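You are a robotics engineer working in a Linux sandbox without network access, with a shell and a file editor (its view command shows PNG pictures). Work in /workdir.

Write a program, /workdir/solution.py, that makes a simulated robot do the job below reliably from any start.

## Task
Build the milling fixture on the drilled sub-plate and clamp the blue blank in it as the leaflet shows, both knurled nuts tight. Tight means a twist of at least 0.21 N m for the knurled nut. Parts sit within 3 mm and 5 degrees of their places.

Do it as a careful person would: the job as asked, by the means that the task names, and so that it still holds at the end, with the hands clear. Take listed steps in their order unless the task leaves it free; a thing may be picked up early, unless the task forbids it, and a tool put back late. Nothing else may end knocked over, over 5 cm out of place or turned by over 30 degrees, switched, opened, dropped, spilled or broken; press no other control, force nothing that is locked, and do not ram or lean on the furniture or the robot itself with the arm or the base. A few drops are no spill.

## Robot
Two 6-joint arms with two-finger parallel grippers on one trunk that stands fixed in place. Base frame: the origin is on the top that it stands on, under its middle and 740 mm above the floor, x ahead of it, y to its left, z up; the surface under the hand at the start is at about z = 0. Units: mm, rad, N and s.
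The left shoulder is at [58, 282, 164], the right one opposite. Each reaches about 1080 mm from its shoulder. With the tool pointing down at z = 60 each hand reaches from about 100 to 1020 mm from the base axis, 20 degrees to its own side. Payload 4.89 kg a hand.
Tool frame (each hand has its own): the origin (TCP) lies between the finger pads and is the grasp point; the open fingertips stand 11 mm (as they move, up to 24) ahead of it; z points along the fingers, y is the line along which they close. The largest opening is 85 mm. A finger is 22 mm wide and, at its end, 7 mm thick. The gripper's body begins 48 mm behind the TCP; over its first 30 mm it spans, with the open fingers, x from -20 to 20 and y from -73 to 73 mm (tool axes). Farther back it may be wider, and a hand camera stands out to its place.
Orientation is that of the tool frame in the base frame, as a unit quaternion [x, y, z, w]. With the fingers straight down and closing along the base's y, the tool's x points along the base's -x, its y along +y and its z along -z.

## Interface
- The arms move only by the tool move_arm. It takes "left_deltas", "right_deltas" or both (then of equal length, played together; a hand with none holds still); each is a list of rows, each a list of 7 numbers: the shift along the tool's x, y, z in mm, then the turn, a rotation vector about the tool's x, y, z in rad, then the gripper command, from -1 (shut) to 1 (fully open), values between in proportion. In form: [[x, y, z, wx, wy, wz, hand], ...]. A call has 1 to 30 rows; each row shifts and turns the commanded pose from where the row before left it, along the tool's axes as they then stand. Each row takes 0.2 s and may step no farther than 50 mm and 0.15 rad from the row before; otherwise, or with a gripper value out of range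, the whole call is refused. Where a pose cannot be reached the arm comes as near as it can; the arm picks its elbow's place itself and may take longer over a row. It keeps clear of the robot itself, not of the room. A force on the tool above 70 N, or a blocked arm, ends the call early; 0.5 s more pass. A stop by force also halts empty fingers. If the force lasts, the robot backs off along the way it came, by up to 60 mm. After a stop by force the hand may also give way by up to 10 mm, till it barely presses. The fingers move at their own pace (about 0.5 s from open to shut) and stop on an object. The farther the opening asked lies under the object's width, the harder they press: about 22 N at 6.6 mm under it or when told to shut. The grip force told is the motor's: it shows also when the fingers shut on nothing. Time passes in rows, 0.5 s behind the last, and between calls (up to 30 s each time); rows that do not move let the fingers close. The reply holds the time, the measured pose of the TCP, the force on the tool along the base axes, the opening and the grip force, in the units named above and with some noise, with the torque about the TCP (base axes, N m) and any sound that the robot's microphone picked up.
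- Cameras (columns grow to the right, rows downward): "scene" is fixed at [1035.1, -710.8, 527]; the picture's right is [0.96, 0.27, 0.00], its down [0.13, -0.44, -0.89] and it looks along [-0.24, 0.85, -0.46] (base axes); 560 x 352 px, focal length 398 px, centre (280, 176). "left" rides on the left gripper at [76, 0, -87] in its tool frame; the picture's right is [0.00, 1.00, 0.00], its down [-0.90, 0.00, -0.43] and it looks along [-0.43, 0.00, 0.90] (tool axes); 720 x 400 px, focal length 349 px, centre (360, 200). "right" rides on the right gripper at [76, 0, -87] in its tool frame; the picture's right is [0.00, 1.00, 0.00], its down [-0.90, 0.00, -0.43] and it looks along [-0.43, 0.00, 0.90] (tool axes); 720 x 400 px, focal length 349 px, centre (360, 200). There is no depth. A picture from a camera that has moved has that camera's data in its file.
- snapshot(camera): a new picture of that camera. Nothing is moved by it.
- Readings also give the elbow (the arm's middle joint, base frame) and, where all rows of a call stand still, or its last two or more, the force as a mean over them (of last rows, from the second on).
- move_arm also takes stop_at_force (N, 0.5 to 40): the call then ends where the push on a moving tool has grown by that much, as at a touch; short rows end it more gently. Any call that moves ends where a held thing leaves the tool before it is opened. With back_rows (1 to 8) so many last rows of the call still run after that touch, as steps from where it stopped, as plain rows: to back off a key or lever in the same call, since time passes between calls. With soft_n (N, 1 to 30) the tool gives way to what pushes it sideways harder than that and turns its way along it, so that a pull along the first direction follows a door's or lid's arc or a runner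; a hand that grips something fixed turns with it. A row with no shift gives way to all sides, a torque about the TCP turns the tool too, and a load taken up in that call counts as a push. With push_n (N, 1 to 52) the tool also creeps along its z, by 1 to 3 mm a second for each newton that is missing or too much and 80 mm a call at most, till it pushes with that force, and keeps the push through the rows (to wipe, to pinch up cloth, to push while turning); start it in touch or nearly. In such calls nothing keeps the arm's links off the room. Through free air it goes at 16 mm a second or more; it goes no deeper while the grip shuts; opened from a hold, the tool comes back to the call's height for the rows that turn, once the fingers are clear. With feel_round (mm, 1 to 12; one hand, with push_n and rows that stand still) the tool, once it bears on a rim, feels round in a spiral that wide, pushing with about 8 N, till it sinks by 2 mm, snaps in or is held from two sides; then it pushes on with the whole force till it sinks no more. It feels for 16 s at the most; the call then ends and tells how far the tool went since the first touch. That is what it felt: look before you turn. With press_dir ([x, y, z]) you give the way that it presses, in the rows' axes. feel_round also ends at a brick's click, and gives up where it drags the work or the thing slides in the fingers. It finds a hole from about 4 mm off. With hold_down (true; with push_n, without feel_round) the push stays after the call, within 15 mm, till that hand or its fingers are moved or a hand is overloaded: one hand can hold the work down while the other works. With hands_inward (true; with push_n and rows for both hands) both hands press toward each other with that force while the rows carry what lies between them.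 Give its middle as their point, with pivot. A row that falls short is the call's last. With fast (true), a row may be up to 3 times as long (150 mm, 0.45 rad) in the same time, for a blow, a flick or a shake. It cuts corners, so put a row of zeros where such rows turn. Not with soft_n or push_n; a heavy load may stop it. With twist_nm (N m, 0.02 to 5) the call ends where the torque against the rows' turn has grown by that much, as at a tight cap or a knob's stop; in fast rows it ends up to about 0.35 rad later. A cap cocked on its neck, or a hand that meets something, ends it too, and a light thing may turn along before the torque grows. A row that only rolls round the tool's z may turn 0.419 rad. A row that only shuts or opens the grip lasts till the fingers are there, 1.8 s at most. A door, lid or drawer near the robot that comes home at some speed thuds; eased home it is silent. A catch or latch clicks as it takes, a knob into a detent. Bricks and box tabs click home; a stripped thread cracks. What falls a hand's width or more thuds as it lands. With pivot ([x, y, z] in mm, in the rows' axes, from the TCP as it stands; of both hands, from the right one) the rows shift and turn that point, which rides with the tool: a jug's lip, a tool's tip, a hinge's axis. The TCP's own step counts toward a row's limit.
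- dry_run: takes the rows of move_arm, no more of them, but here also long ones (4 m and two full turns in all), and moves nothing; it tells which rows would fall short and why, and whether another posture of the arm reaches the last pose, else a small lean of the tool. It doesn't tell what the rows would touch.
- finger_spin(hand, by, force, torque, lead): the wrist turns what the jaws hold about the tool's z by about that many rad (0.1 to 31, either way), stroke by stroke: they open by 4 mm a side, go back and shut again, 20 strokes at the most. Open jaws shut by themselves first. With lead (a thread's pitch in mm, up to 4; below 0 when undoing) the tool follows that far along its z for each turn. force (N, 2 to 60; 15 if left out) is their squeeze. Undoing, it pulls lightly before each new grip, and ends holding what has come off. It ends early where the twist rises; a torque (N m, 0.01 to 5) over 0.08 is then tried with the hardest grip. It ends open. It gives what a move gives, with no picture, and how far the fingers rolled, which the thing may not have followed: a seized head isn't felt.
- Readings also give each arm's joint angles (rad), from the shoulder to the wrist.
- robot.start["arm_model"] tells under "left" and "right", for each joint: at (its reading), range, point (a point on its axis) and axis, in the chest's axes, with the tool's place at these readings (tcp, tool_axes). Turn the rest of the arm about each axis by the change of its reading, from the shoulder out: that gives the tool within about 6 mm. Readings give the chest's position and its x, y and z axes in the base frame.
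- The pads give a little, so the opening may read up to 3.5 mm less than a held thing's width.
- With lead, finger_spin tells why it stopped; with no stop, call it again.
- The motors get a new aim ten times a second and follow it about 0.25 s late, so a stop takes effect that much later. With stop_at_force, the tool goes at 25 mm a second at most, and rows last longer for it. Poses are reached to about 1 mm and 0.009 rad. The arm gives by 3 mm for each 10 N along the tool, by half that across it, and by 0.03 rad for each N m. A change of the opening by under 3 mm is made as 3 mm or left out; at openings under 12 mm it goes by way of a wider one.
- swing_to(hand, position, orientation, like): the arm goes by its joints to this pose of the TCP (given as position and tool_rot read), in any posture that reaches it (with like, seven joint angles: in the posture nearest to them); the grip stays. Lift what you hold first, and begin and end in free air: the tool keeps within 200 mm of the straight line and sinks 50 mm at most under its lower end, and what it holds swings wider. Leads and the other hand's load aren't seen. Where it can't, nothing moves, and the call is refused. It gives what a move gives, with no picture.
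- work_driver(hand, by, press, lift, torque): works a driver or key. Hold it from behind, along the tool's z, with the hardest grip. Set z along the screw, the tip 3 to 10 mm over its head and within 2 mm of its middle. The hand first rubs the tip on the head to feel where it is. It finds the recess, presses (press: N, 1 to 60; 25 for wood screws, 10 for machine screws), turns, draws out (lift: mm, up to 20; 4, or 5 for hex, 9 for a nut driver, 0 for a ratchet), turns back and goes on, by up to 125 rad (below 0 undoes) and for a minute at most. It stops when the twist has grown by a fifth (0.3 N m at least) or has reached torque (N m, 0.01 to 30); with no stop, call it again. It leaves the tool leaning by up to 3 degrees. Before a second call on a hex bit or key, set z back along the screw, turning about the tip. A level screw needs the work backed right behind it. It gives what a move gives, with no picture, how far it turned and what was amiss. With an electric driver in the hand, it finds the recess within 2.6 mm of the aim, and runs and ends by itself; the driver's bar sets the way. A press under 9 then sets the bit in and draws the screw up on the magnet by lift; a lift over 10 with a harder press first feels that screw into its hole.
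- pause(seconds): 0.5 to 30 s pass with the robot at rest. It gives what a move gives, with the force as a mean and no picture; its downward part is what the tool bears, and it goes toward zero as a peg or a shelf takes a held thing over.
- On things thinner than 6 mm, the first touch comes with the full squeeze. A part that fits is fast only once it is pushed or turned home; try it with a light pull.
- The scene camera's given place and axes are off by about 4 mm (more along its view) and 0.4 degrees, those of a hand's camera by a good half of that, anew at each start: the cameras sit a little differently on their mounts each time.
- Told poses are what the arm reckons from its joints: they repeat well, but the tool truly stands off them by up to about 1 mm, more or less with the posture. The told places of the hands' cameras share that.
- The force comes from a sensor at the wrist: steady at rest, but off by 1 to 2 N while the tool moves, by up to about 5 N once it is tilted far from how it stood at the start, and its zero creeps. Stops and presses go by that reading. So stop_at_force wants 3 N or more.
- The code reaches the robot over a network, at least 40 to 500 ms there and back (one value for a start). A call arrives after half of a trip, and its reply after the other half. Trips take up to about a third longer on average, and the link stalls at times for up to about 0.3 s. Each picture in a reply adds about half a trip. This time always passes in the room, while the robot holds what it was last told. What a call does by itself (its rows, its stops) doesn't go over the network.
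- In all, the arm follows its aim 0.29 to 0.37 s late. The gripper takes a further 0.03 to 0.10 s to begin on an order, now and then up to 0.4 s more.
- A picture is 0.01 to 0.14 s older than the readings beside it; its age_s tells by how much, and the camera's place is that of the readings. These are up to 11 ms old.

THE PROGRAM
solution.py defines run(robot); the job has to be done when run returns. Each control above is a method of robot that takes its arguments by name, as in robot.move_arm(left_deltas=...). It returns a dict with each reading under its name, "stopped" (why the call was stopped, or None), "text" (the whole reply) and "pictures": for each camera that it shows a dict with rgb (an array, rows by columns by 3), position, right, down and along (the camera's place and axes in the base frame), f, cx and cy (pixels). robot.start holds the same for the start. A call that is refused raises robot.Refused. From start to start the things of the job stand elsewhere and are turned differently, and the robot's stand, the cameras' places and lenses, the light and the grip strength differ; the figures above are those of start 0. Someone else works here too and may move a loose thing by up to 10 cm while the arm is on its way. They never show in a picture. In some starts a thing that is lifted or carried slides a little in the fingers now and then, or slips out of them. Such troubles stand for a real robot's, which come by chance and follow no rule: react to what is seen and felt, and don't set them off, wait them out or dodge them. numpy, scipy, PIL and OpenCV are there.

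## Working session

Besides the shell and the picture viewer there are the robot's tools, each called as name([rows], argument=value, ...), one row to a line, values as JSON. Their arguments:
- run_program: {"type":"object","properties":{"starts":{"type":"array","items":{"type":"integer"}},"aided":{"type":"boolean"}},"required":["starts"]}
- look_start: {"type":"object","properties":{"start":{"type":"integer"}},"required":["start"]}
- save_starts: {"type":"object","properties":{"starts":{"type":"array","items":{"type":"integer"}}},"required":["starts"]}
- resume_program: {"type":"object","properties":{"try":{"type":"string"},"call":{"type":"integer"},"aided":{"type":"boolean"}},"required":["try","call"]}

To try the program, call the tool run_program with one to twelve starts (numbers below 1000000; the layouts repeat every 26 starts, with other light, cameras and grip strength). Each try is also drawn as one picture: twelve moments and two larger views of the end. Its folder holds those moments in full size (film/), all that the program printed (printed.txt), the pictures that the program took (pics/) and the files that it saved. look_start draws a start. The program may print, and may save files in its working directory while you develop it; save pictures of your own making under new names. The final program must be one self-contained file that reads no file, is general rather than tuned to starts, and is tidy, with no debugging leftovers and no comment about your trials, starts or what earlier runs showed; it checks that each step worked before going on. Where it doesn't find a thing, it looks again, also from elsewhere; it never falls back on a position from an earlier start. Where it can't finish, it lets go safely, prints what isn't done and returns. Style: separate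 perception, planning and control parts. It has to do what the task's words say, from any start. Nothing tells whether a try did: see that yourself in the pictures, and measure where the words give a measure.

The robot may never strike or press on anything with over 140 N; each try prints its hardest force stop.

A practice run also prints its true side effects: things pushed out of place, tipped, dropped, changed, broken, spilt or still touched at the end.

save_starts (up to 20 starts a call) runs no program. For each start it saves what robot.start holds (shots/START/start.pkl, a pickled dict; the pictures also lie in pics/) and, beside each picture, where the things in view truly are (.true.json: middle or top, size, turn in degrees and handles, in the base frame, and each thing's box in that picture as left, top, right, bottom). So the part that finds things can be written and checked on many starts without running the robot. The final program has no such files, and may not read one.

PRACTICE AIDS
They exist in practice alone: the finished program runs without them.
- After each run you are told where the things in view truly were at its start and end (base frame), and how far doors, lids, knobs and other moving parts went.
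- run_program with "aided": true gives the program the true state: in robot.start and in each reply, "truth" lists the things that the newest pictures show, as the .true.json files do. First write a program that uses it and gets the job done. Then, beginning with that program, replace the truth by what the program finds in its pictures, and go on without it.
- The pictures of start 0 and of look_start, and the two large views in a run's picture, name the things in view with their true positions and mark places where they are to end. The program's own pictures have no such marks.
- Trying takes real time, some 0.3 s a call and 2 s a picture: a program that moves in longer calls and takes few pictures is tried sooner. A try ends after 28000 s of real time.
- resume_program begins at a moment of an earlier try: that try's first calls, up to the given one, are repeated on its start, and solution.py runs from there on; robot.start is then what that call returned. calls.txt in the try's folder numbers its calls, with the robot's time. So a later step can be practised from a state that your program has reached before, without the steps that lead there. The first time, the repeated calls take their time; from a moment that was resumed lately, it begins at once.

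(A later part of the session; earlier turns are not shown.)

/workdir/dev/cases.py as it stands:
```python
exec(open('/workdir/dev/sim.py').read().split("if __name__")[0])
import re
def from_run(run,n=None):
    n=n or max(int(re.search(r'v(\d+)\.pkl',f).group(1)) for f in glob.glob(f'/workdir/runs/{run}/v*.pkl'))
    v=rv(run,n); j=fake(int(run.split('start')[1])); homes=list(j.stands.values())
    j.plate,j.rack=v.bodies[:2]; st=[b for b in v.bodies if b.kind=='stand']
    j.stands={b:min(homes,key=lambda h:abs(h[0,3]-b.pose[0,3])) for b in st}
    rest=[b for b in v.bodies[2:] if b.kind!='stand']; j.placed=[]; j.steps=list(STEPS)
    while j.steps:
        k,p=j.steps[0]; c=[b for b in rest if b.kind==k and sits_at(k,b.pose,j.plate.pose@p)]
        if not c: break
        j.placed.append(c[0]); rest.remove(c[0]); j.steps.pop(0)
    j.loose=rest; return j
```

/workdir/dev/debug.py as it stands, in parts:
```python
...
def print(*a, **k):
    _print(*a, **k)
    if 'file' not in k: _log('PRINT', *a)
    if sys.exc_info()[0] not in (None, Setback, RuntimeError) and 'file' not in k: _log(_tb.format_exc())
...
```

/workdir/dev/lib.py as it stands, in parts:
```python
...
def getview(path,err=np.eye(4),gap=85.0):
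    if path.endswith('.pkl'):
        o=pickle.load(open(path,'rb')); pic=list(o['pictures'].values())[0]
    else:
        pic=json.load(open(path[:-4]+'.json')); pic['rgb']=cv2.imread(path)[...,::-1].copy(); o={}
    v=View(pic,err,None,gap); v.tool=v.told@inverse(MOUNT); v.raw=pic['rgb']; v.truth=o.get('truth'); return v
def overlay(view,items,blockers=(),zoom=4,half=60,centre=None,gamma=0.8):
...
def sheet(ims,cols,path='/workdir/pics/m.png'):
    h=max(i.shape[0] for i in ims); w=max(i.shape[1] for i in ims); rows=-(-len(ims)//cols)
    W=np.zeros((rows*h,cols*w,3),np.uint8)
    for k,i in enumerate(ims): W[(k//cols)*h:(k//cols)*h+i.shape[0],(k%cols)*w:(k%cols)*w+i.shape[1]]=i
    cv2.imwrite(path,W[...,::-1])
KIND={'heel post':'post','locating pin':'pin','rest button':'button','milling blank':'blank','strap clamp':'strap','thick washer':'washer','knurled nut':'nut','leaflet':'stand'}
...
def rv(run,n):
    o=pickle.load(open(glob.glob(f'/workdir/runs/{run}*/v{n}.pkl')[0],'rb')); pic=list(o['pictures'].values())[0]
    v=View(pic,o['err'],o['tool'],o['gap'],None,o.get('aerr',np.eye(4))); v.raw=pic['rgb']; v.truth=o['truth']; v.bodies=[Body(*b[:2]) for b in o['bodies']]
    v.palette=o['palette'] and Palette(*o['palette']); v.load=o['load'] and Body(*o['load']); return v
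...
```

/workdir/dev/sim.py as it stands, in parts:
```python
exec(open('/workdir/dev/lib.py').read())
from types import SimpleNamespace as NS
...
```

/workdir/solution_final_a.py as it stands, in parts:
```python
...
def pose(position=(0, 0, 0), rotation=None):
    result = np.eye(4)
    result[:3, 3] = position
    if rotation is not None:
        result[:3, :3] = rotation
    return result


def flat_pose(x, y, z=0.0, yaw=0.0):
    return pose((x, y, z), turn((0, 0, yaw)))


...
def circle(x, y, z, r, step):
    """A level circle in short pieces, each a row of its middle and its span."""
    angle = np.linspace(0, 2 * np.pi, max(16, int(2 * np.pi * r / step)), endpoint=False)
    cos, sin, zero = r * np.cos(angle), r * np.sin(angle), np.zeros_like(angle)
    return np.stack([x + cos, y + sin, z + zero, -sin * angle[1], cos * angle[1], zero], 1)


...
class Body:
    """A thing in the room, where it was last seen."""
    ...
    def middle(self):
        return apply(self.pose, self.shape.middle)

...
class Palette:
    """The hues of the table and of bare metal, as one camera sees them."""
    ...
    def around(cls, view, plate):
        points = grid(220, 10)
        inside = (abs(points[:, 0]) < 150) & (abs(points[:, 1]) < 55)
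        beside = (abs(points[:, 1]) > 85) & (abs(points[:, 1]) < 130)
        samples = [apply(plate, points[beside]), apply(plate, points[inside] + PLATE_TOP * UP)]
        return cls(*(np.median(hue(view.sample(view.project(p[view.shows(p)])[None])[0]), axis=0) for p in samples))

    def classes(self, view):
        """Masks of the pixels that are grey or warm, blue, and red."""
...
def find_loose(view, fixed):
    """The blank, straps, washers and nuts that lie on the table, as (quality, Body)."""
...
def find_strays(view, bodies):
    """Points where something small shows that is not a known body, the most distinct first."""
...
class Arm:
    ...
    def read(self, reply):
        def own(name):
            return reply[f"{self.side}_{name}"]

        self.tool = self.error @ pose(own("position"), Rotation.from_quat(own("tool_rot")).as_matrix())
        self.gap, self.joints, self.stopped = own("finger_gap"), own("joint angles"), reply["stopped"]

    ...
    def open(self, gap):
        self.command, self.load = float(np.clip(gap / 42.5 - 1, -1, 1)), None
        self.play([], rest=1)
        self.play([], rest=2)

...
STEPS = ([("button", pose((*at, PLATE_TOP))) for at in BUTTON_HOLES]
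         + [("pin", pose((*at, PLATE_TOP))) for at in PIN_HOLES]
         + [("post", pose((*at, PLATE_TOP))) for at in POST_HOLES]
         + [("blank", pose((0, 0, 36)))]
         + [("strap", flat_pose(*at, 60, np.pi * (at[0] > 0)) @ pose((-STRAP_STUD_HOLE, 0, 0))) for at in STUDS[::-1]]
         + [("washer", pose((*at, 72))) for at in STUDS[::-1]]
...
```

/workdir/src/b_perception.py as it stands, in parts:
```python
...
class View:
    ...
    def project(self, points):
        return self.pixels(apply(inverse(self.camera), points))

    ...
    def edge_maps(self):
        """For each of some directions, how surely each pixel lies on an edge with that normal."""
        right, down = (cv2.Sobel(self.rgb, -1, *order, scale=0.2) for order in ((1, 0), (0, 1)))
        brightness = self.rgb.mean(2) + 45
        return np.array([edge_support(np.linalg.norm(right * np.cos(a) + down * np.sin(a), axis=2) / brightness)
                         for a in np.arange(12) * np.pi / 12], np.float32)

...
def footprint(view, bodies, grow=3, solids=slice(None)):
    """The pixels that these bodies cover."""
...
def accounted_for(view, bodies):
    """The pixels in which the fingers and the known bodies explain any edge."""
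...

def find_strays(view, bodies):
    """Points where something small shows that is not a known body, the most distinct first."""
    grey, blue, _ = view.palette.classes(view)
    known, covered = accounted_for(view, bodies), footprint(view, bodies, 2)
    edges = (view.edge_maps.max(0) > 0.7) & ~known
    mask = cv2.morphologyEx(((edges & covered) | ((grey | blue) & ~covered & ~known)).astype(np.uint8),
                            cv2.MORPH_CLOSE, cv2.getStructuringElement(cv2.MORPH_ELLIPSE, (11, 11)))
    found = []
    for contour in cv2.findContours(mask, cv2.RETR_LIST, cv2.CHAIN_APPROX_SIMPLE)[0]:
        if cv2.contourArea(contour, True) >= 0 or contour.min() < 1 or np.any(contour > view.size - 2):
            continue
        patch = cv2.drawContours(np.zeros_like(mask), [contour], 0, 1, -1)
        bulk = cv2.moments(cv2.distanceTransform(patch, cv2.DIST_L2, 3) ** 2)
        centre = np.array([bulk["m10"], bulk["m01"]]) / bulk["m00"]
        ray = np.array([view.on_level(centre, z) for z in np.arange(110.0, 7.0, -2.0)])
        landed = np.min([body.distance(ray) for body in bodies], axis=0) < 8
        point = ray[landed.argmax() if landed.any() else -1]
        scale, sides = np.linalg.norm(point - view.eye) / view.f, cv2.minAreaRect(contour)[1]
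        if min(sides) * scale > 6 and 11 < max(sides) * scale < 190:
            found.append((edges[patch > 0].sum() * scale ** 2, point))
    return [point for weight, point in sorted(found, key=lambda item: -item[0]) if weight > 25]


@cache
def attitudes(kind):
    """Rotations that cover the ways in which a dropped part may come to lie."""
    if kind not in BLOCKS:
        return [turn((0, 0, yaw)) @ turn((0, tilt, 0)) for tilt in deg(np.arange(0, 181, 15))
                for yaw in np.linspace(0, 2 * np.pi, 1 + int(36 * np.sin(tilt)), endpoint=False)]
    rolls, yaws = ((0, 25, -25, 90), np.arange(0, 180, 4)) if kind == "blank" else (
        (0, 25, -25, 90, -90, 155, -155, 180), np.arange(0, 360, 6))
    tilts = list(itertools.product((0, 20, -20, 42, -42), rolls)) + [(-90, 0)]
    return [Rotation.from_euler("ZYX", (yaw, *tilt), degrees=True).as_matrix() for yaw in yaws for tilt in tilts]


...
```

```bash
cd /workdir && cat dev/lib.py; ls runs/033_start13/pics | grep png | tail -100 | tr '\n' ' '; sed -n 355,385p runs/033_start13/calls.txt | cut -c1-200; sed -n 288,312p src/b_perception.py
```

```text
import glob,pickle,json,sys,time
for _f in sorted(glob.glob('/workdir/src/*.py')): exec(compile(open(_f).read(),_f,'exec'))
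np.set_printoptions(precision=2,suppress=True,linewidth=200)
MOUNT=pose((76,0,-87),Rotation.from_matrix(np.array([[0,1,0],[-.9026,0,-.4305],[-.4305,0,.9026]]).T).as_matrix())
def getview(path,err=np.eye(4),gap=85.0):
    if path.endswith('.pkl'):
        o=pickle.load(open(path,'rb')); pic=list(o['pictures'].values())[0]
    else:
        pic=json.load(open(path[:-4]+'.json')); pic['rgb']=cv2.imread(path)[...,::-1].copy(); o={}
    v=View(pic,err,None,gap); v.tool=v.told@inverse(MOUNT); v.raw=pic['rgb']; v.truth=o.get('truth'); return v
def overlay(view,items,blockers=(),zoom=4,half=60,centre=None,gamma=0.8):
    c=view.project(apply(items[0][1],SHAPES[items[0][0]].middle)) if centre is None else np.array(centre)
    hw,hh=(half,half) if np.isscalar(half) else half
    M=np.array([[zoom,0,(hw-c[0])*zoom],[0,zoom,(hh-c[1])*zoom]],float)
    im=cv2.warpAffine(((view.raw/255.)**gamma*255).astype(np.uint8),M,(int(2*hw*zoom),int(2*hh*zoom)),flags=cv2.INTER_CUBIC)
    for k,fr in items:
        e=view.visible_edges(SHAPES[k],fr,blockers)
        for p in view.project(apply(fr,e[:,:3]))*zoom+M[:,2]: cv2.circle(im,(round(p[0]),round(p[1])),1 if zoom>=2 else 0,(255,0,255),-1)
    return im
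def sheet(ims,cols,path='/workdir/pics/m.png'):
    h=max(i.shape[0] for i in ims); w=max(i.shape[1] for i in ims); rows=-(-len(ims)//cols)
    W=np.zeros((rows*h,cols*w,3),np.uint8)
    for k,i in enumerate(ims): W[(k//cols)*h:(k//cols)*h+i.shape[0],(k%cols)*w:(k%cols)*w+i.shape[1]]=i
    cv2.imwrite(path,W[...,::-1])
KIND={'heel post':'post','locating pin':'pin','rest button':'button','milling blank':'blank','strap clamp':'strap','thick washer':'washer','knurled nut':'nut','leaflet':'stand'}
def truth_bodies(things):
    out=[]
    for t in things:
        k=KIND.get(t['name'])
        if not k: continue
        x,y,z=t['centre']; yaw=deg(t['yaw'])
        if k in PEGS: f=flat_pose(x,y,t['foot_top_z'][0]+SHANK)
        elif k=='stand': f=flat_pose(x,y,0,yaw-np.pi/2)
        elif k=='strap': f=flat_pose(x,y,t['foot_top_z'][0],yaw+np.pi)
        else: f=flat_pose(x,y,t['foot_top_z'][0],yaw)
        out.append(Body(k,f))
    return out
def layout(n):
    things=[]
    for f in sorted(glob.glob(f'/workdir/shots/{n%26}/pics/*.true.json')):
        for t in json.load(open(f))['things']:
            if not any(t['centre']==u['centre'] for u in things): things.append(t)
    b=truth_bodies(things)
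    if sum(x.kind=='stand' for x in b)<2: b.append(Body('stand',flat_pose(214,110,0,np.pi)))
    return [Body('plate',flat_pose(835,110,0,np.pi/2)),Body('rack',flat_pose(840,-190,0,np.pi/2))]+b
def rv(run,n):
    o=pickle.load(open(glob.glob(f'/workdir/runs/{run}*/v{n}.pkl')[0],'rb')); pic=list(o['pictures'].values())[0]
    v=View(pic,o['err'],o['tool'],o['gap'],None,o.get('aerr',np.eye(4))); v.raw=pic['rgb']; v.truth=o['truth']; v.bodies=[Body(*b[:2]) for b in o['bodies']]
    v.palette=o['palette'] and Palette(*o['palette']); v.load=o['load'] and Body(*o['load']); return v
def full(v,extra=(),zoom=1):
    return overlay(v,[(b.kind,b.pose) for b in list(v.bodies)+list(extra)],zoom=zoom,half=(360,200),centre=(360,200),gamma=1)
218_right.png 223_right.png 240_right.png 243_right.png 246_right.png 249_right.png 254_right.png 265_right.png 273_right.png 279_left.png 296_left.png 304_left.png 308_right.png 319_right.png 328_right.png 349_left.png 368_left.png 373_left.png 379_left.png 382_left.png 385_left.png 388_left.png 392_left.png 395_left.png 398_left.png 401_left.png 404_left.png 407_left.png 410_left.png 417_right.png 420_right.png 423_right.png 427_left.png 430_left.png 434_left.png 437_left.png 441_left.png 446_left.png 449_left.png 452_left.png 455_left.png 459_left.png 462_left.png 465_left.png 468_left.png 471_left.png 474_left.png 477_left.png 480_left.png 485_right.png 488_right.png 491_right.png 495_right.png 499_left.png 503_left.png 507_left.png 510_left.png 513_left.png 518_left.png 523_left.png 526_left.png 530_left.png 533_left.png 536_left.png 539_left.png 542_left.png 545_left.png 548_left.png 551_left.png 555_right.png 559_right.png 562_right.png 566_left.png 569_left.png 572_left.png 575_left.png 579_left.png 583_left.png 587_left.png 590_left.png 593_left.png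 596_left.png 599_left.png 602_left.png 605_left.png 608_left.png 611_left.png 615_right.png 618_right.png 622_right.png 626_left.png 629_left.png 633_left.png 636_left.png 639_left.png 644_left.png 648_left.png 667_left.png 670_left.png 689_left.png 355 698.0 s move_arm
356 698.2 s snapshot
357 701.7 s move_arm
358 702.8 s move_arm
359 703.1 s snapshot
360 707.9 s move_arm
361 708.9 s move_arm
362 709.1 s snapshot
363 714.2 s move_arm
364 717.5 s move_arm
365 719.0 s move_arm
366 720.2 s move_arm
367 721.3 s move_arm
368 721.5 s snapshot
369 727.0 s move_arm
370 728.0 s move_arm
371 728.2 s snapshot
372 733.5 s move_arm
373 734.6 s move_arm
374 734.8 s snapshot
375 738.5 s move_arm
376 741.5 s move_arm
377 742.6 s move_arm
378 742.8 s snapshot
379 747.1 s move_arm
380 748.2 s move_arm
381 748.3 s snapshot
382 751.6 s move_arm
383 752.7 s move_arm
384 752.9 s snapshot
385 755.8 s move_arm
def blobs(view, mask, level):
    """The mask's patches as rectangles on a level: pose (x along the longer side), length, width."""
    mask = cv2.morphologyEx((mask & ~view.hand_mask(2.0)).astype(np.uint8), cv2.MORPH_OPEN, np.ones((3, 3), np.uint8))
    for contour in cv2.findContours(mask, cv2.RETR_EXTERNAL, cv2.CHAIN_APPROX_SIMPLE)[0]:
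        if cv2.contourArea(contour) > 25:
            centre, sides, angle = cv2.minAreaRect(view.on_level(contour[:, 0], level)[:, :2].astype(np.float32))
            yield flat_pose(*centre, 0, deg(angle + 90 * (sides[1] > sides[0]))), max(sides), min(sides)


GOOD_FIT, FAIR_FIT = 0.45, 0.33       # small shiny parts that lie on their sides often fit no better than fairly


def find_loose(view, fixed):
    """The blank, straps, washers and nuts that lie on the table, as (quality, Body)."""
    grey, blue, _ = view.palette.classes(view)
    free = ~footprint(view, fixed)
    guesses = [[("blank", frame)] for frame, length, width in blobs(view, blue & free, 12)
               if 100 < length < 190 and 35 < width < 95]
    for frame, length, width in blobs(view, grey & free, 10):
        if 62 < length < 115 and 16 < width < 50:
            guesses.append([("strap", frame), ("strap", frame @ flat_pose(0, 0, 0, np.pi))])
        elif 15 < length < 55 and width > 12:
            guesses.append([("washer", frame), ("nut", frame)])
    found = []
    for options in guesses:
```

View /workdir/runs/033_start13/film.png

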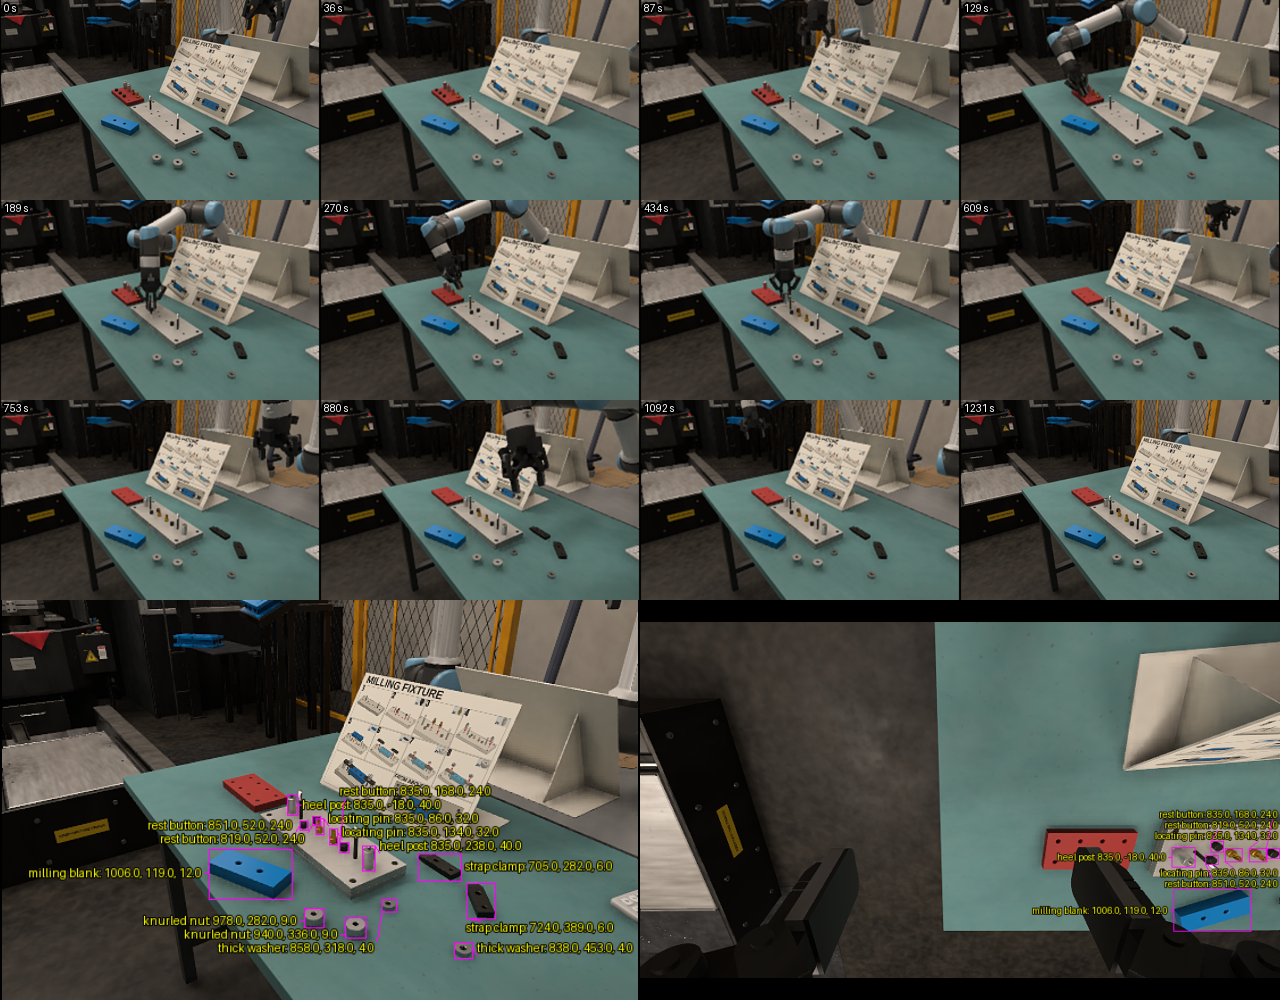

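```bash
cd /workdir && export OMP_NUM_THREADS=1 && cat > /tmp/a.py <<'E'
exec(open('/workdir/dev/lib.py').read())
ims=[]
for n in (368,373,379,382,385,388,392,395,398,401,404,407):
    v=getview(f'/workdir/runs/033_start13/pics/{n}_left.png')
    im=cv2.resize(v.raw,None,fx=.6,fy=.6); cv2.putText(im,str(n),(5,20),0,.6,(255,255,0),2); ims.append(im)
    print(n,v.eye)
sheet(ims,3)
E
python3 /tmp/a.py
```

```text
368 [217.9 -95.  632.2]
373 [972.1  66.6 186.7]
379 [753.   38.5 302.4]
382 [844.8 280.6 257.4]
385 [853.7 280.  300.8]
388 [847.  107.4 379.8]
392 [760.6 -23.5 301.8]
395 [639.6 -73.7 302. ]
398 [ 782.9 -172.5  287.9]
401 [ 784.5 -224.3  287.8]
404 [698.4 102.2 380.3]
407 [897.6 342.  380.9]
```

View /workdir/pics/m.png

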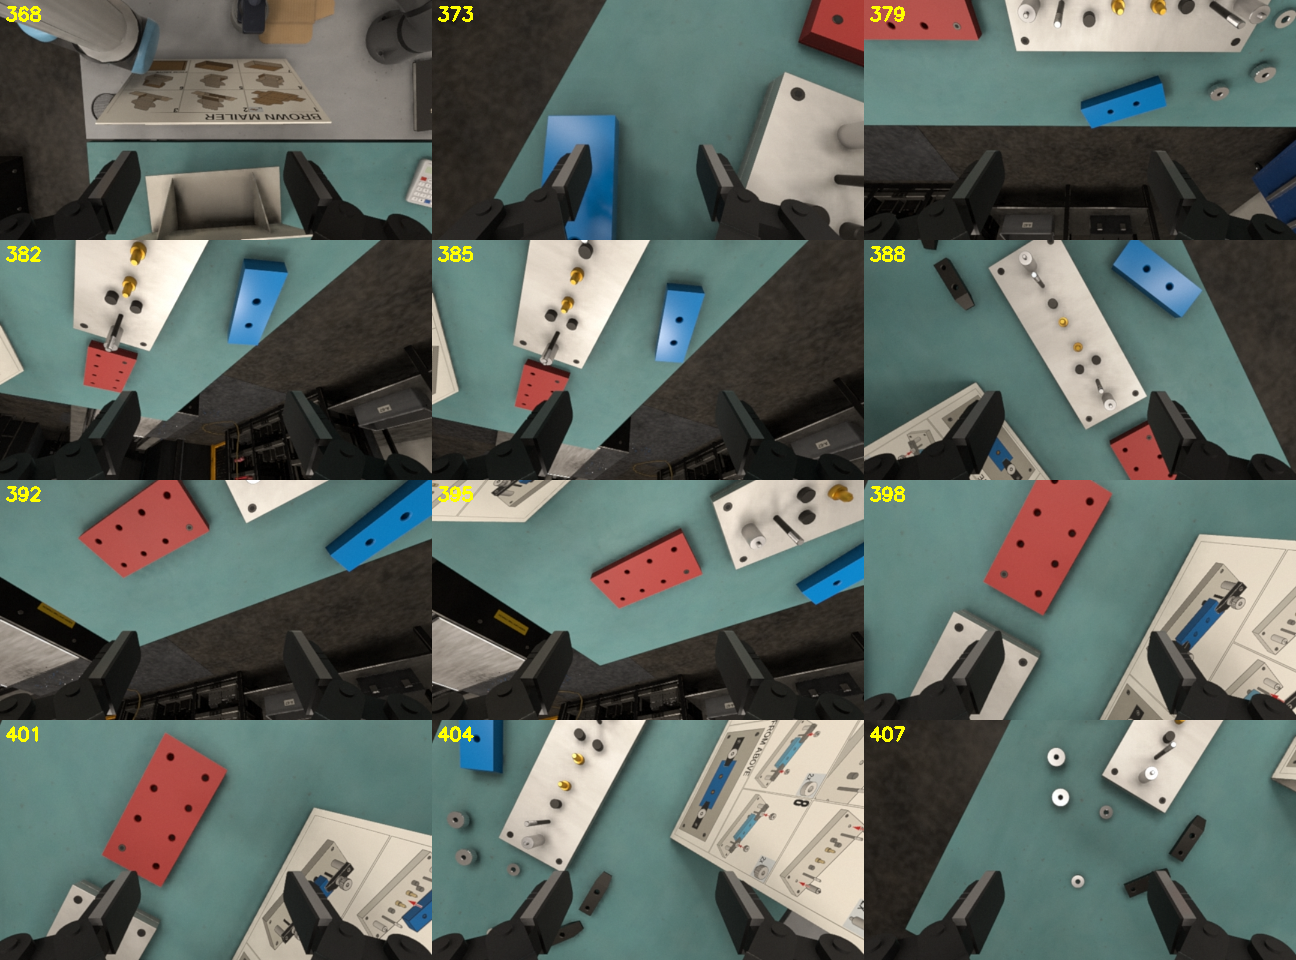

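```bash
cd /workdir && export OMP_NUM_THREADS=1 && cat > /tmp/a.py <<'E'
exec(open('/workdir/dev/lib.py').read())
plate=Body('plate',flat_pose(835,110,0,np.pi/2))
pal=Palette.around(getview('/workdir/runs/033_start13/pics/011_left.png'),plate.pose)
bodies=[plate,Body('rack',flat_pose(840,-190,0,np.pi/2))]+[Body(k,plate.pose@p) for k,p in STEPS[:7]]
ims=[]
for n in (379,382,385,388):
    v=getview(f'/workdir/runs/033_start13/pics/{n}_left.png'); v.palette=pal
    print(n,[p.round() for p in find_strays(v,bodies)])
    print('   loose',[(round(q,2),b.kind,b.pose[:3,3].round()) for q,b in find_loose(v,bodies)])
    g,b,r=pal.classes(v)
    im=v.raw.copy(); im[g]=im[g]*.5+(127,127,0); im[b]=im[b]*.5+(0,0,127)
    ims.append(im)
sheet(ims,2)
E
python3 /tmp/a.py
```

```text
379 [array([945., 341.,   8.]), array([984., 286.,   8.])]
   loose [(0.61, 'blank', array([1004.,  116.,   -0.])), (0.57, 'strap', array([1309.,  653.,   -0.])), (0.48, 'nut', array([978., 278.,  -0.])), (0.57, 'nut', array([940., 333.,  -0.])), (0.65, 'washer', array([858., 314.,   0.]))]
382 []
   loose [(0.66, 'blank', array([1003.,  117.,   -0.]))]
385 []
   loose [(0.65, 'blank', array([1002.,  117.,   -0.]))]
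388 [array([703., 285.,   8.]), array([842., -95.,  20.]), array([ 858., -157.,   24.])]
   loose [(0.76, 'blank', array([1002.,  120.,   -0.])), (0.58, 'strap', array([703., 284.,  -0.]))]
```

View /workdir/pics/m.png

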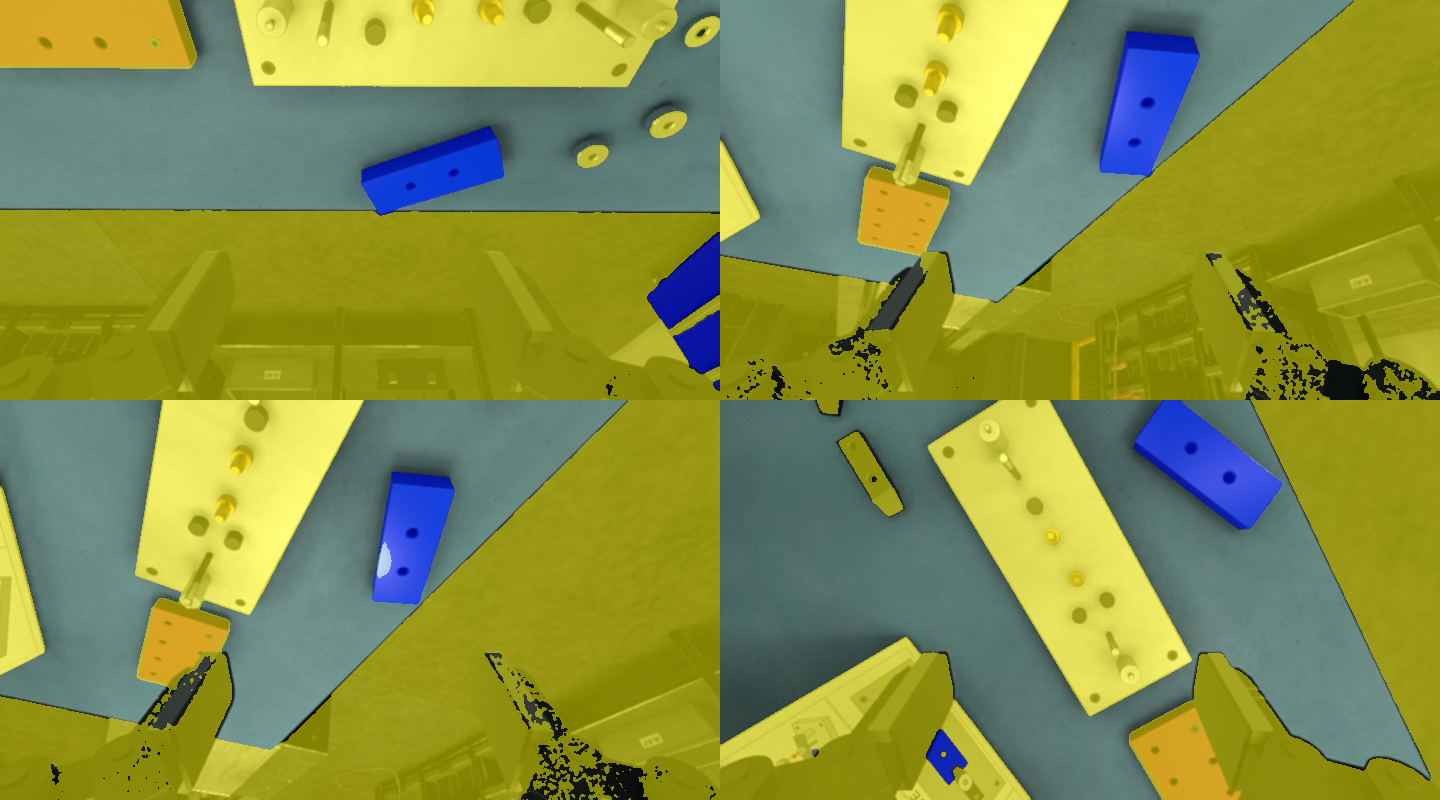

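```bash
cd /workdir && export OMP_NUM_THREADS=1 && cp -r src src_v3 && python3 - <<'E'
p='src/b_perception.py'; s=open(p).read()
old=s[s.index('def find_strays(view, bodies):'):s.index('    found = []\n    for contour in cv2.findContours(mask, cv2.RETR_LIST')]
new='''def table_outline(bare):
    """The pixels within the table's edges, from those that have its colour."""
    bare = cv2.morphologyEx(bare.astype(np.uint8), cv2.MORPH_OPEN, np.ones((13, 13), np.uint8))
    if bare.any():
        cv2.fillConvexPoly(bare, cv2.convexHull(cv2.findNonZero(bare)), 1)
    return cv2.erode(bare, np.ones((3, 3), np.uint8)) > 0


def find_strays(view, bodies):
    """Points where something small shows that is not a known body, the most distinct first."""
    grey, blue, _ = view.palette.classes(view)
    known, covered = accounted_for(view, bodies), footprint(view, bodies, 2)
    edges = (view.edge_maps.max(0) > 0.7) & ~known
    coloured = (grey | blue) & ~covered & ~known & table_outline(~(grey | blue | known))
    mask = cv2.morphologyEx(((edges & covered) | coloured).astype(np.uint8),
                            cv2.MORPH_CLOSE, cv2.getStructuringElement(cv2.MORPH_ELLIPSE, (11, 11)))
'''
open(p,'w').write(s.replace(old,new))
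E
python3 /tmp/a.py; ls runs | tr '\n' ' '; ls runs/*/v*.pkl | wc -l; cat dev/debug.py | head -120
```

```text
379 [array([1006.,  122.,    8.]), array([945., 341.,   8.]), array([984., 286.,   8.])]
   loose [(0.61, 'blank', array([1004.,  116.,   -0.])), (0.57, 'strap', array([1309.,  653.,   -0.])), (0.48, 'nut', array([978., 278.,  -0.])), (0.57, 'nut', array([940., 333.,  -0.])), (0.65, 'washer', array([858., 314.,   0.]))]
382 [array([999., 134.,   8.])]
   loose [(0.66, 'blank', array([1003.,  117.,   -0.]))]
385 [array([998., 137.,   8.])]
   loose [(0.65, 'blank', array([1002.,  117.,   -0.]))]
388 [array([703., 285.,   8.]), array([842., -95.,  20.]), array([ 858., -157.,   24.])]
   loose [(0.76, 'blank', array([1002.,  120.,   -0.])), (0.58, 'strap', array([703., 284.,  -0.]))]
002_start1 003_start0 004_start27 004_start28 004_start29 004_start30 004_start32 004_start33 004_start34 004_start35 004_start36 005_start29 006_start34 007_start0 008_start6 008_start8 009_start6 009_start8 010_start6 010_start8 011_start10 012_start6 013_start26 014_start27 015_start27 016_start27 017_start28 018_start27 018_start28 019_start27 019_start28 020_start26 020_start29 020_start30 020_start31 020_start32 020_start33 020_start34 020_start35 021_start53 021_start54 021_start57 021_start58 022_start26 022_start30 023_start26 024_start78 024_start79 024_start80 024_start81 024_start82 024_start83 024_start84 024_start85 024_start86 024_start87 024_start88 024_start90 025_start104 025_start105 025_start106 025_start107 025_start108 025_start109 025_start110 025_start111 025_start112 025_start113 025_start114 025_start116 026_start131 026_start132 026_start133 026_start134 026_start135 026_start136 026_start137 026_start138 026_start139 026_start140 026_start142 027_start107 028_start107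 029_start107 030_start107 031_start107 031_start34 032_start107 032_start133 032_start156 032_start164 033_start13 033_start14 033_start15 033_start16 033_start17 033_start18 033_start19 033_start20 033_start21 033_start22 033_start23 033_start37 4763


# ---- DEV ONLY
import pickle as _pickle, time as _time, traceback as _tb, functools as _ft
np.set_printoptions(precision=1, suppress=True, linewidth=200)
_LOG = open('log.txt', 'w'); _S = dict(n=0, t=0, call=0, truth={}, job=None)
def _log(*a): print(f"[{_S['call']} {_S['t']:.0f}]", *a, file=_LOG, flush=True)
def _fmt(v):
    if isinstance(v, np.ndarray) and v.shape == (4, 4):
        return f"{v[:3,3]}y{np.degrees(yaw_of(v)):.1f}t{np.degrees(np.arccos(np.clip(v[2,2],-1,1))):.1f}"
    if isinstance(v, Body): return v.kind + _fmt(v.pose)
    if isinstance(v, Move):
        def ln(f): t = f @ v.grip; return f"{np.degrees(np.arccos(min(1, -t[2, 2]))) * np.sign(-t[2, 0]):.0f}"
        return f"M({v.manner} {v.option.arm.side} c{v.cost:.1f} w{v.width:.0f} lean {ln(v.start)}>{ln(v.goal)} tip{apply(v.grip, (0, 0, fingertip(v.width)))} to {_fmt(v.goal)}{' slide%d' % len(v.option.slides) if v.option.slides else ''})"
    if isinstance(v, Arm): return v.side
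    if isinstance(v, View): return f"v{getattr(v,'n','')}"
    if isinstance(v, (float, np.floating)): return f"{v:.2f}"
    if isinstance(v, (list, tuple)): return '(' + ' '.join(map(_fmt, v)) + ')' if len(v) < 10 else '(..)'
    if isinstance(v, (Job, Reach, Shape, Palette, Option)) or callable(v): return ''
    return str(v)
class _Robot:
    def __init__(s, r): s.r = r; s.start = r.start; s.Refused = r.Refused
    def __getattr__(s, name):
        def call(**kw):
            if _S['t'] > globals().get('TIME_CAP', 2600): raise RuntimeError('DEV time cap')
            o = getattr(s.r, name)(**kw); _S['call'] += 1; _S['t'] = o.get('t', _S['t']); _S['last'] = o
            extra = [l for l in o['text'].split('\n') if l and not l.startswith(('left_', 'right_', 't:', 'chest', 'hardest')) and 'joints allow' not in l]
            opts = {k: v for k, v in kw.items() if 'deltas' not in k and k != 'press_dir'}
            if name != 'snapshot':
                side = kw.get('hand') or ('left' if 'left_deltas' in kw else 'right')
                if extra or opts: _log('     ', name, opts, o[side + '_position'], 'f', o[side + '_force'], 'tq', o[side + '_wrist_torque'], 'gap', o[side + '_finger_gap'], *[e[:150] for e in extra])
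                arm = _S['job'] and getattr(_S['job'], side)
                if arm and arm.load and o.get('truth'):
                    T = pose(o[side + '_position'], Rotation.from_quat(o[side + '_tool_rot']).as_matrix())
                    c = [x for x in o['truth'] if arm.load.kind in x['name']]
                    if c:
                        x = min(c, key=lambda x: np.linalg.norm(np.array(x['centre']) - T[:3, 3])); r = apply(inverse(T), x['centre'])
                        if _S.get('held') is arm.load and np.linalg.norm(r - _S['rel']) > 2.0: _log('SLID', arm.load.kind, 'tool', r - _S['rel'], 'base', T[:3, :3] @ (r - _S['rel']), 'tilt', x['tilt'], 'at', x['centre'])
                        _S['held'], _S['rel'] = arm.load, r
            return o
        return call
def _truth(kind, near):
    t = _S['last'].get('truth')
    if not t: return ''
    c = [x for x in t if {'strap': 'strap', 'stand': 'leaflet'}.get(kind, kind) in x['name']]
    if not c: return 'TRUTH none'
    x = min(c, key=lambda x: np.linalg.norm(np.array(x['centre']) - near))
    return f"TRUTH {x['centre']} y{x['yaw']} t{x['tilt']} z{x['foot_top_z']}"
def _wrap(owner, name, before=False, args=True):
    f = owner[name] if isinstance(owner, dict) else getattr(owner, name)
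    @_ft.wraps(f)
    def g(*a, **k):
        if before: _log('>', name, *map(_fmt, a))
        t = _time.process_time()
        try: r = f(*a, **k)
        except Setback as e: _log('!!', name, e); raise
        t = _time.process_time() - t
        if not before:
            tail = ''
            if name == 'locate': tail = _truth(a[1], r[0][:3, 3])
            if name == 'identify': tail = _fmt(a[0]) + a[1] + ' mid' + str(apply(r[0], SHAPES[a[1]].middle)) + _truth(a[1], r[0][:3, 3])
            if name == 'find_strays': tail = _fmt(a[0])
            if name == 'find_held': tail = 'world ' + _fmt(a[0].tool @ r[0]) + _truth(a[1].kind, a[0].tool[:3, 3])
            if name != 'locate' or sys._getframe(1).f_code.co_name in ('sight',):
                _log('  ', name, *(map(_fmt, a) if args else ()), '=>', _fmt(r), tail, f'{t:.1f}s' if t > 1 else '')
        return r
    if isinstance(owner, dict): owner[name] = g
    else: setattr(owner, name, g)
import sys
_look = Arm.look
def _look2(s):
    v = _look(s); _S['n'] += 1; v.n = _S['n']; o = _S['last']
    _pickle.dump(dict(pictures=o['pictures'], truth=o.get('truth'), err=s.mount_error, aerr=s.error, gap=s.gap, tool=v.tool, palette=s.palette and (s.palette.table, s.palette.metal),
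                      load=s.load and (s.load.kind, s.load.pose), bodies=[(b.kind, b.pose) for b in _S['job'].bodies()]), open(f'v{v.n}.pkl', 'wb'))
    return v
Arm.look = _look2
for _n in ('locate', 'find_held', 'find_stand', 'refit_stand', 'find_plate', 'find_rack', 'find_pegs', 'find_loose', 'calibrate', 'identify', 'find_strays'):
    if _n in globals() and _n != 'refit_stand': _wrap(globals(), _n, args=_n in ('locate', 'find_held', 'find_stand'))
_wrap(Job, 'survey_stand', args=False)
for _n in ('grasp', 'put', 'shove', 'slide_once', 'screw_on', 'tighten', 'let_go', 'set_aside', 'search', 'inspect'):
    if hasattr(Job, _n): _wrap(Job, _n, before=True)
_wrap(Job, 'plan', args=False)
_init = Job.__init__
def _init2(s, r): _init(s, r); _S['job'] = s
Job.__init__ = _init2
_print = print
def print(*a, **k):
    _print(*a, **k)
    if 'file' not in k: _log('PRINT', *a)
    if sys.exc_info()[0] not in (None, Setback, RuntimeError) and 'file' not in k: _log(_tb.format_exc())
_run = run
def run(robot):
    try: _run(_Robot(robot))
    except Exception: _log(_tb.format_exc()); print(_tb.format_exc()[-600:])
    _log('END cpu', round(_time.process_time()))
```

```bash
cd /workdir && export OMP_NUM_THREADS=1 && cat > /tmp/b.py <<'E'
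exec(open('/workdir/dev/lib.py').read())
s=open('/workdir/src_v3/b_perception.py').read()
exec(s[s.index('def find_strays'):s.index('@cache\ndef attitudes')].replace('def find_strays','def old_strays'))
import re,os,random
half=int(sys.argv[1])
views=[]
for lg in sorted(glob.glob('/workdir/runs/02[2-9]_*/log.txt')+glob.glob('/workdir/runs/03*/log.txt')):
    for m in re.finditer(r'find_strays => .* v(\d+)',open(lg).read()):
        views.append((os.path.dirname(lg).split('/')[-1],int(m.group(1))))
views=sorted(set(views))
print(len(views))
C=Counter()
for run,n in views[half::2]:
    try: v=rv(run,n)
    except Exception as e: continue
    if not v.truth or v.palette is None: continue
    # drop table-lying known parts too, to have more targets
    keep=[b for b in v.bodies if b.kind in('plate','rack','stand') or b.middle[2]>20]
    T=[t for t in v.truth if t['name'] in KIND and t['name']!='leaflet' and all(np.linalg.norm(b.middle-t['centre'])>12 or b.kind!=KIND[t['name']] for b in keep)]
    res={}
    for name,f in (('old',old_strays),('new',find_strays)):
        P=[p for p in f(v,keep) if 380<p[0]<1100 and -480<p[1]<560]
        hit={i for i,t in enumerate(T) if any(np.linalg.norm((p-t['centre'])[:2])<30 for p in P)}
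        false=[p for p in P if all(np.linalg.norm((p-t['centre'])[:2])>30 for t in T)]
        C[name+'hit']+=len(hit); C[name+'false']+=len(false); res[name]=hit
    for i in res['old']-res['new']: print('LOST',run,n,T[i]['name'],T[i]['centre'],v.project(np.array(T[i]['centre'],float)).round())
    for i in res['new']-res['old']: C['won']+=1
    C['all']+=len(T)
print(C)
E
(python3 /tmp/b.py 0 > /tmp/b0.txt 2>&1 &  python3 /tmp/b.py 1 > /tmp/b1.txt 2>&1; wait); cat /tmp/b0.txt /tmp/b1.txt | tail -70
```

```text
1207
Counter({'all': 2999, 'newhit': 1117, 'oldhit': 1052, 'newfalse': 379, 'oldfalse': 339, 'won': 65})
1207
Counter({'all': 2980, 'newhit': 1176, 'oldhit': 1126, 'newfalse': 409, 'oldfalse': 366, 'won': 50})
```

```bash
cd /workdir && export OMP_NUM_THREADS=1 && cat > /tmp/c.py <<'E'
exec(open('/workdir/dev/lib.py').read())
s=open('/workdir/src_v3/b_perception.py').read()
exec(s[s.index('def find_strays'):s.index('@cache\ndef attitudes')].replace('def find_strays','def old_strays'))
import re,os,random
views=[]
for lg in sorted(glob.glob('/workdir/runs/02[2-9]_*/log.txt')+glob.glob('/workdir/runs/03*/log.txt')):
    for m in re.finditer(r'find_strays => .* v(\d+)',open(lg).read()):
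        views.append((os.path.dirname(lg).split('/')[-1],int(m.group(1))))
views=sorted(set(views)); ims=[]
for run,n in views[::2]:
    try: v=rv(run,n)
    except Exception as e: continue
    if not v.truth or v.palette is None: continue
    keep=v.bodies
    T=[t for t in v.truth if t['name'] in KIND and t['name']!='leaflet']
    O=old_strays(v,keep)
    for p in find_strays(v,keep):
        if 380<p[0]<1100 and -480<p[1]<560 and all(np.linalg.norm((p-t['centre'])[:2])>30 for t in T) and all(np.linalg.norm(p-o)>15 for o in O):
            c=v.project(p); im=overlay(v,[],zoom=1.3,half=60,centre=c); cv2.circle(im,(78,78),4,(255,0,255),1)
            cv2.putText(im,f'{p[0]:.0f},{p[1]:.0f}',(2,14),0,.45,(255,255,0),1); ims.append(im)
print(len(ims)); sheet(ims[:48],8)
E
python3 /tmp/c.py
```

```text
36
```

View /workdir/pics/m.png

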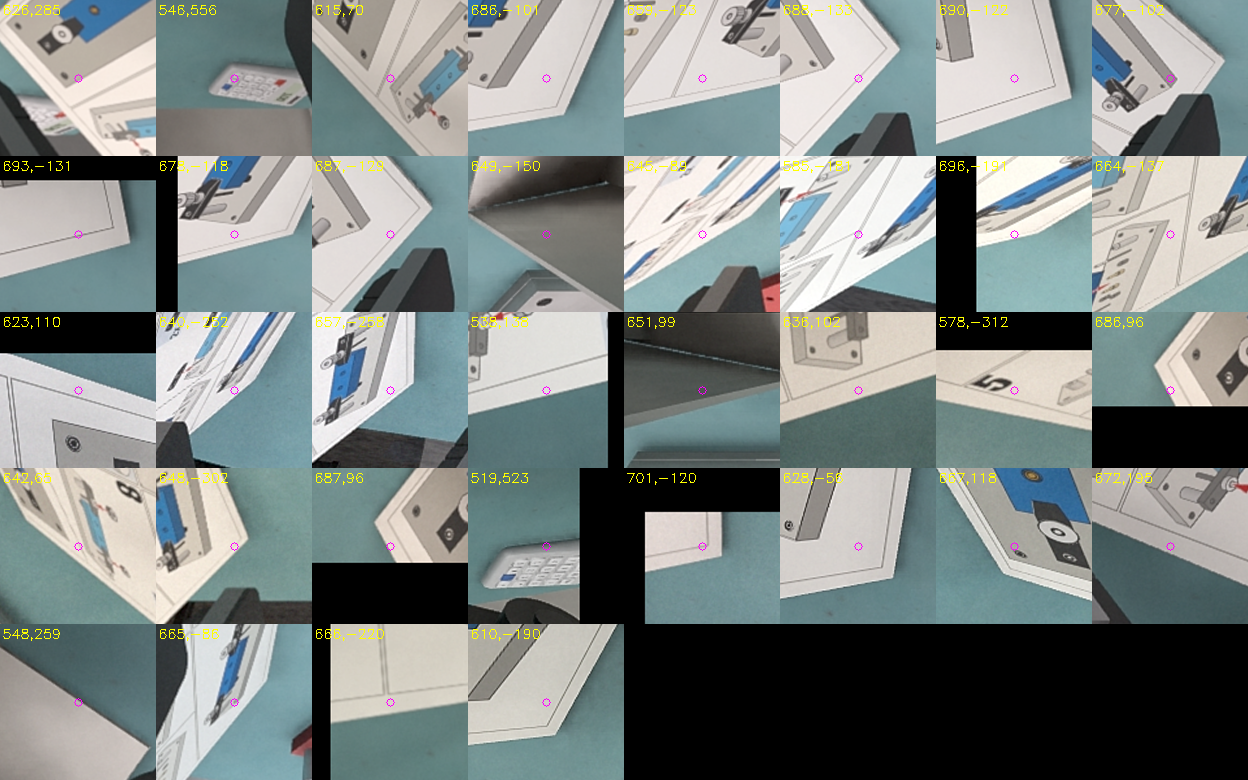

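```bash
cd /workdir && cat dev/mc.py dev/mc2 dev/sim.py
```

```text
# Monte-Carlo of dropped parts: mc.py seed0 count [kinds]
exec(open('/workdir/dev/cases.py').read())
LAY=[0,1,2,3,4,5,6,7,8,9,10,12]
def gaps(shape,frames,bodies):
    pts=on_all(frames,shape.skin); g=pts[...,2].min(1)
    for b in bodies:
        g=np.minimum(g,b.distance(pts,horizon=10.).min(1))
        sk=apply(b.pose,b.shape.skin); sk=sk[np.linalg.norm(sk[:,:2]-frames[0,:2,3],axis=1)<shape.radius*1.5+10]
        if len(sk):
            loc=(sk[None]-frames[:,None,:3,3])@frames[:,:3,:3]; g=np.minimum(g,shape.distance(loc.reshape(-1,3)).reshape(len(frames),-1).min(1))
    return g
COM=dict(button=(0,0,3.6),pin=(0,0,7),post=(0,0,17),blank=(0,0,12),strap=(-3,0,6),washer=(0,0,4),nut=(0,0,10.5))
def settle(kind,frame,bodies,rng):
    shape=SHAPES[kind]; com=np.array(COM[kind],float); xy0=apply(frame,com)[:2]
    bodies=[b for b in bodies if b.distance(np.array([[*xy0,20.]]),horizon=200.)[0]<shape.radius+70]
    def land(F,n):
        for _ in range(n):
            g=gaps(shape,F,bodies); F[:,2,3]-=np.where(g<0,2*g,g)
        return F,gaps(shape,F,bodies)
    frame=land(frame[None].copy(),30)[0][0]; best=1e9
    for it in range(46):
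        s=0.93**it; V=rng.normal(0,1,(30,6))*[3,3,0,.12,.12,.04]*s*rng.choice([.2,1],(30,6)); V[0]=0
        F,g=land(np.array([raised(nudged(frame,v,about=apply(frame,com)),2*s) for v in V]),4)
        c=on_all(F,com[None])[:,0]; e=c[:,2]+0.45*np.linalg.norm(c[:,:2]-apply(frame,com)[:2],axis=1)+99*(g<-.3)
        frame=F[e.argmin()]
    return standard(kind,frame)
def scenario(seed,kinds=None):
    rng=np.random.default_rng(seed); j=fake(LAY[seed%12]); ks=[i for i,(k,_) in enumerate(STEPS) if not kinds or k in kinds]; k=ks[rng.integers(len(ks))]
    for i in range(k+1):
        kind,place=j.steps[0]; goal=j.plate.pose@place; part=min((b for b in j.loose if b.kind==kind),key=lambda b:apart(b.pose,goal))
        if i<k: part.pose=goal; j.loose.remove(part); j.placed.append(part); j.steps.pop(0)
    src=part.pose if kind!='blank' else flat_pose(rng.uniform(900,950),rng.uniform(0,280),0,np.pi/2+rng.normal(0,.3))
    while True:
        a=rng.uniform(); xy=src[:2,3]*(1-a)+goal[:2,3]*a+rng.normal(0,12 if kind in BLOCKS else 30,2)
        R=turn((0,0,yaw_of(src)+a*wrap(yaw_of(goal)-yaw_of(src))+rng.normal(0,.2)))@turn(rng.normal(0,.15,3))
        if kind in PEGS or rng.uniform()<(.1 if kind=='blank' else .3): R=Rotation.random(random_state=rng).as_matrix()
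        part.pose=settle(kind,pose((*xy,190),R),j.bodies(part),rng)
        sq=squared(kind,part.pose)
        if np.linalg.norm(turn_vector(sq[:3,:3].T@part.pose[:3,:3]))<deg(3): part.pose=lowered(part.shape,sq,j.bodies(part))
        if not(kind in PEGS and part.pose[2,2]>.9) and not (kind in('pin','post') and part.pose[2,2]<-.9) and part.middle[0]>690-60*(kind=='strap'): return j,part
def resettle(j,part):
    if part.kind not in PEGS and abs(part.pose[2,2])<.2 and abs(j._way@part.pose[:3,2])>.95: part.pose=raised(turned_in_place(part.kind,part.pose,turn(np.cross(UP,j._way)*1.5)@part.pose[:3,:3]),5.)
    part.pose=settle(part.kind,raised(part.pose,3.0),j.bodies(part),np.random.default_rng(1)); sq=squared(part.kind,part.pose,deg(3))
    return lowered(part.shape,sq,j.bodies(part))
def desc(part): return f"{part.kind} {part.middle.round().astype(int).tolist()} y{np.degrees(yaw_of(part.pose)):.0f} up{part.pose[2,:3].round(2).tolist()}"
if __name__=='__main__' and sys.argv[0].endswith('mc.py'):
    seeds=range(int(sys.argv[1]),int(sys.argv[1])+int(sys.argv[2])) if ',' not in sys.argv[1] else map(int,filter(None,sys.argv[1].split(',')))
    for seed in seeds:
        j,part=scenario(seed,[a for a in sys.argv[2:] if a.isalpha()]); print(seed,desc(part),'::',step(j,part).split(': ')[1],flush=True)
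#!/bin/bash
# mc2 "args1" "args2"
cd /workdir; export OMP_NUM_THREADS=1 OPENBLAS_NUM_THREADS=1
(timeout ${T:-560} python3 dev/mc.py $1 > /tmp/m1.txt 2>&1 &  timeout ${T:-560} python3 dev/mc.py $2 > /tmp/m2.txt 2>&1; wait)
cat /tmp/m1.txt /tmp/m2.txt | sed 's/ c[0-9.]* / /g; s/, /,/g; s/-0\.0\([],]\)/0\1/g; s/\.0\([],]\)/\1/g; s/ -> [a-z]* / ->/g; s/\[835,110,36\]t0/G/; s/ [0-9]s//g' | grep -E "${G:-.}" | cut -c1-${W:-260}
exec(open('/workdir/dev/lib.py').read())
from types import SimpleNamespace as NS
ST=pickle.load(open('/workdir/shots/0/start.pkl','rb'))
def ln(v,f): t=f@v.grip; return f"{np.degrees(np.arccos(min(1,-t[2,2])))*np.sign(-t[2,0]):.0f}"
def fm(v): return f"{v.option.arm.side[0]} c{v.cost:.1f} w{v.width:.0f} {ln(v,v.start)}>{ln(v,v.goal)} {v.goal[:3,3].round().astype(int).tolist()}t{np.degrees(np.arccos(v.goal[2,2].clip(-1,1))):.0f}{' S%d'%len(v.option.slides) if v.option.slides else ''}"
def fake(n,rng=None,noise=0):
    j=Job.__new__(Job); B=layout(n)
    if rng is not None:
        off=flat_pose(*rng.normal(0,noise,2),0,0)
        for b in B: b.pose=off@b.pose
    j.left,j.right=(NS(side=s,reach=Reach(ST,s)) for s in ('left','right'))
    j.plate,j.rack=B[:2]; j.stands={b:b.pose for b in B if b.kind=='stand'}; j.loose=[b for b in B[2:] if b.kind!='stand']; j.placed=[]; j.steps=list(STEPS); j.shunned=[]; j.latest=None
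    j.holes=[b.pose for b in j.loose if b.kind in PEGS]+[j.plate.pose@p for k,p in STEPS if k in PEGS]
    return j
def route_ok(j,part,m):
    r=m.option.arm.reach; obs=m.option.obstacles; load=Body(part.kind,inverse(m.grip))
    a=raised(m.start@m.grip,clearing_height(part.kind,m.start,obs)); b=raised(m.goal@m.grip,clearing_height(part.kind,m.goal,obs))
    return r.any_route(a,b,m.width,obs,load) is not None
def step(j,part=None,most=8):
    kind,place=j.steps[0]; goal=j.plate.pose@place; out=[]
    part=part or min((b for b in j.loose if b.kind==kind),key=lambda b:apart(b.pose,goal))
    for _ in range(most):
        t=time.time(); m=j.plan(part,goal)
        if m is None: out.append('NONE'); break
        for s,p in m.option.slides.items(): s.pose=p
        out.append((m.manner.upper()+' %d '%np.degrees(wrap(yaw_of(m.goal)-yaw_of(m.start))) if m.manner!='carry' else '' if route_ok(j,part,m) else 'NOROUTE ')+fm(m)+f' {time.time()-t:.0f}s'); part.pose=standard(kind,m.goal)
        if m.width<3: j._way=unit((m.goal-m.start)[:3,3]); out[-1]=out[-1][:5]+out[-1][7]+' '+ln(m,m.start)+f' {(m.goal-m.start)[:2,3].round().astype(int).tolist()} {time.time()-t:.0f}s'; part.pose=resettle(j,part); out[-1]+=' -> '+desc(part)
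        if sits_at(kind,part.pose,goal): break
    else: out.append('LOOP')
    part.pose=goal; j.loose.remove(part); j.placed.append(part); j.steps.pop(0)
    return kind+': '+' | '.join(out)
if __name__=='__main__' and sys.argv[0].endswith('sim.py'):
    for n in map(int,sys.argv[1:]):
        j=fake(n); print('layout',n,dict(j.missing()))
        while j.steps: print('  ',step(j),flush=True)
```

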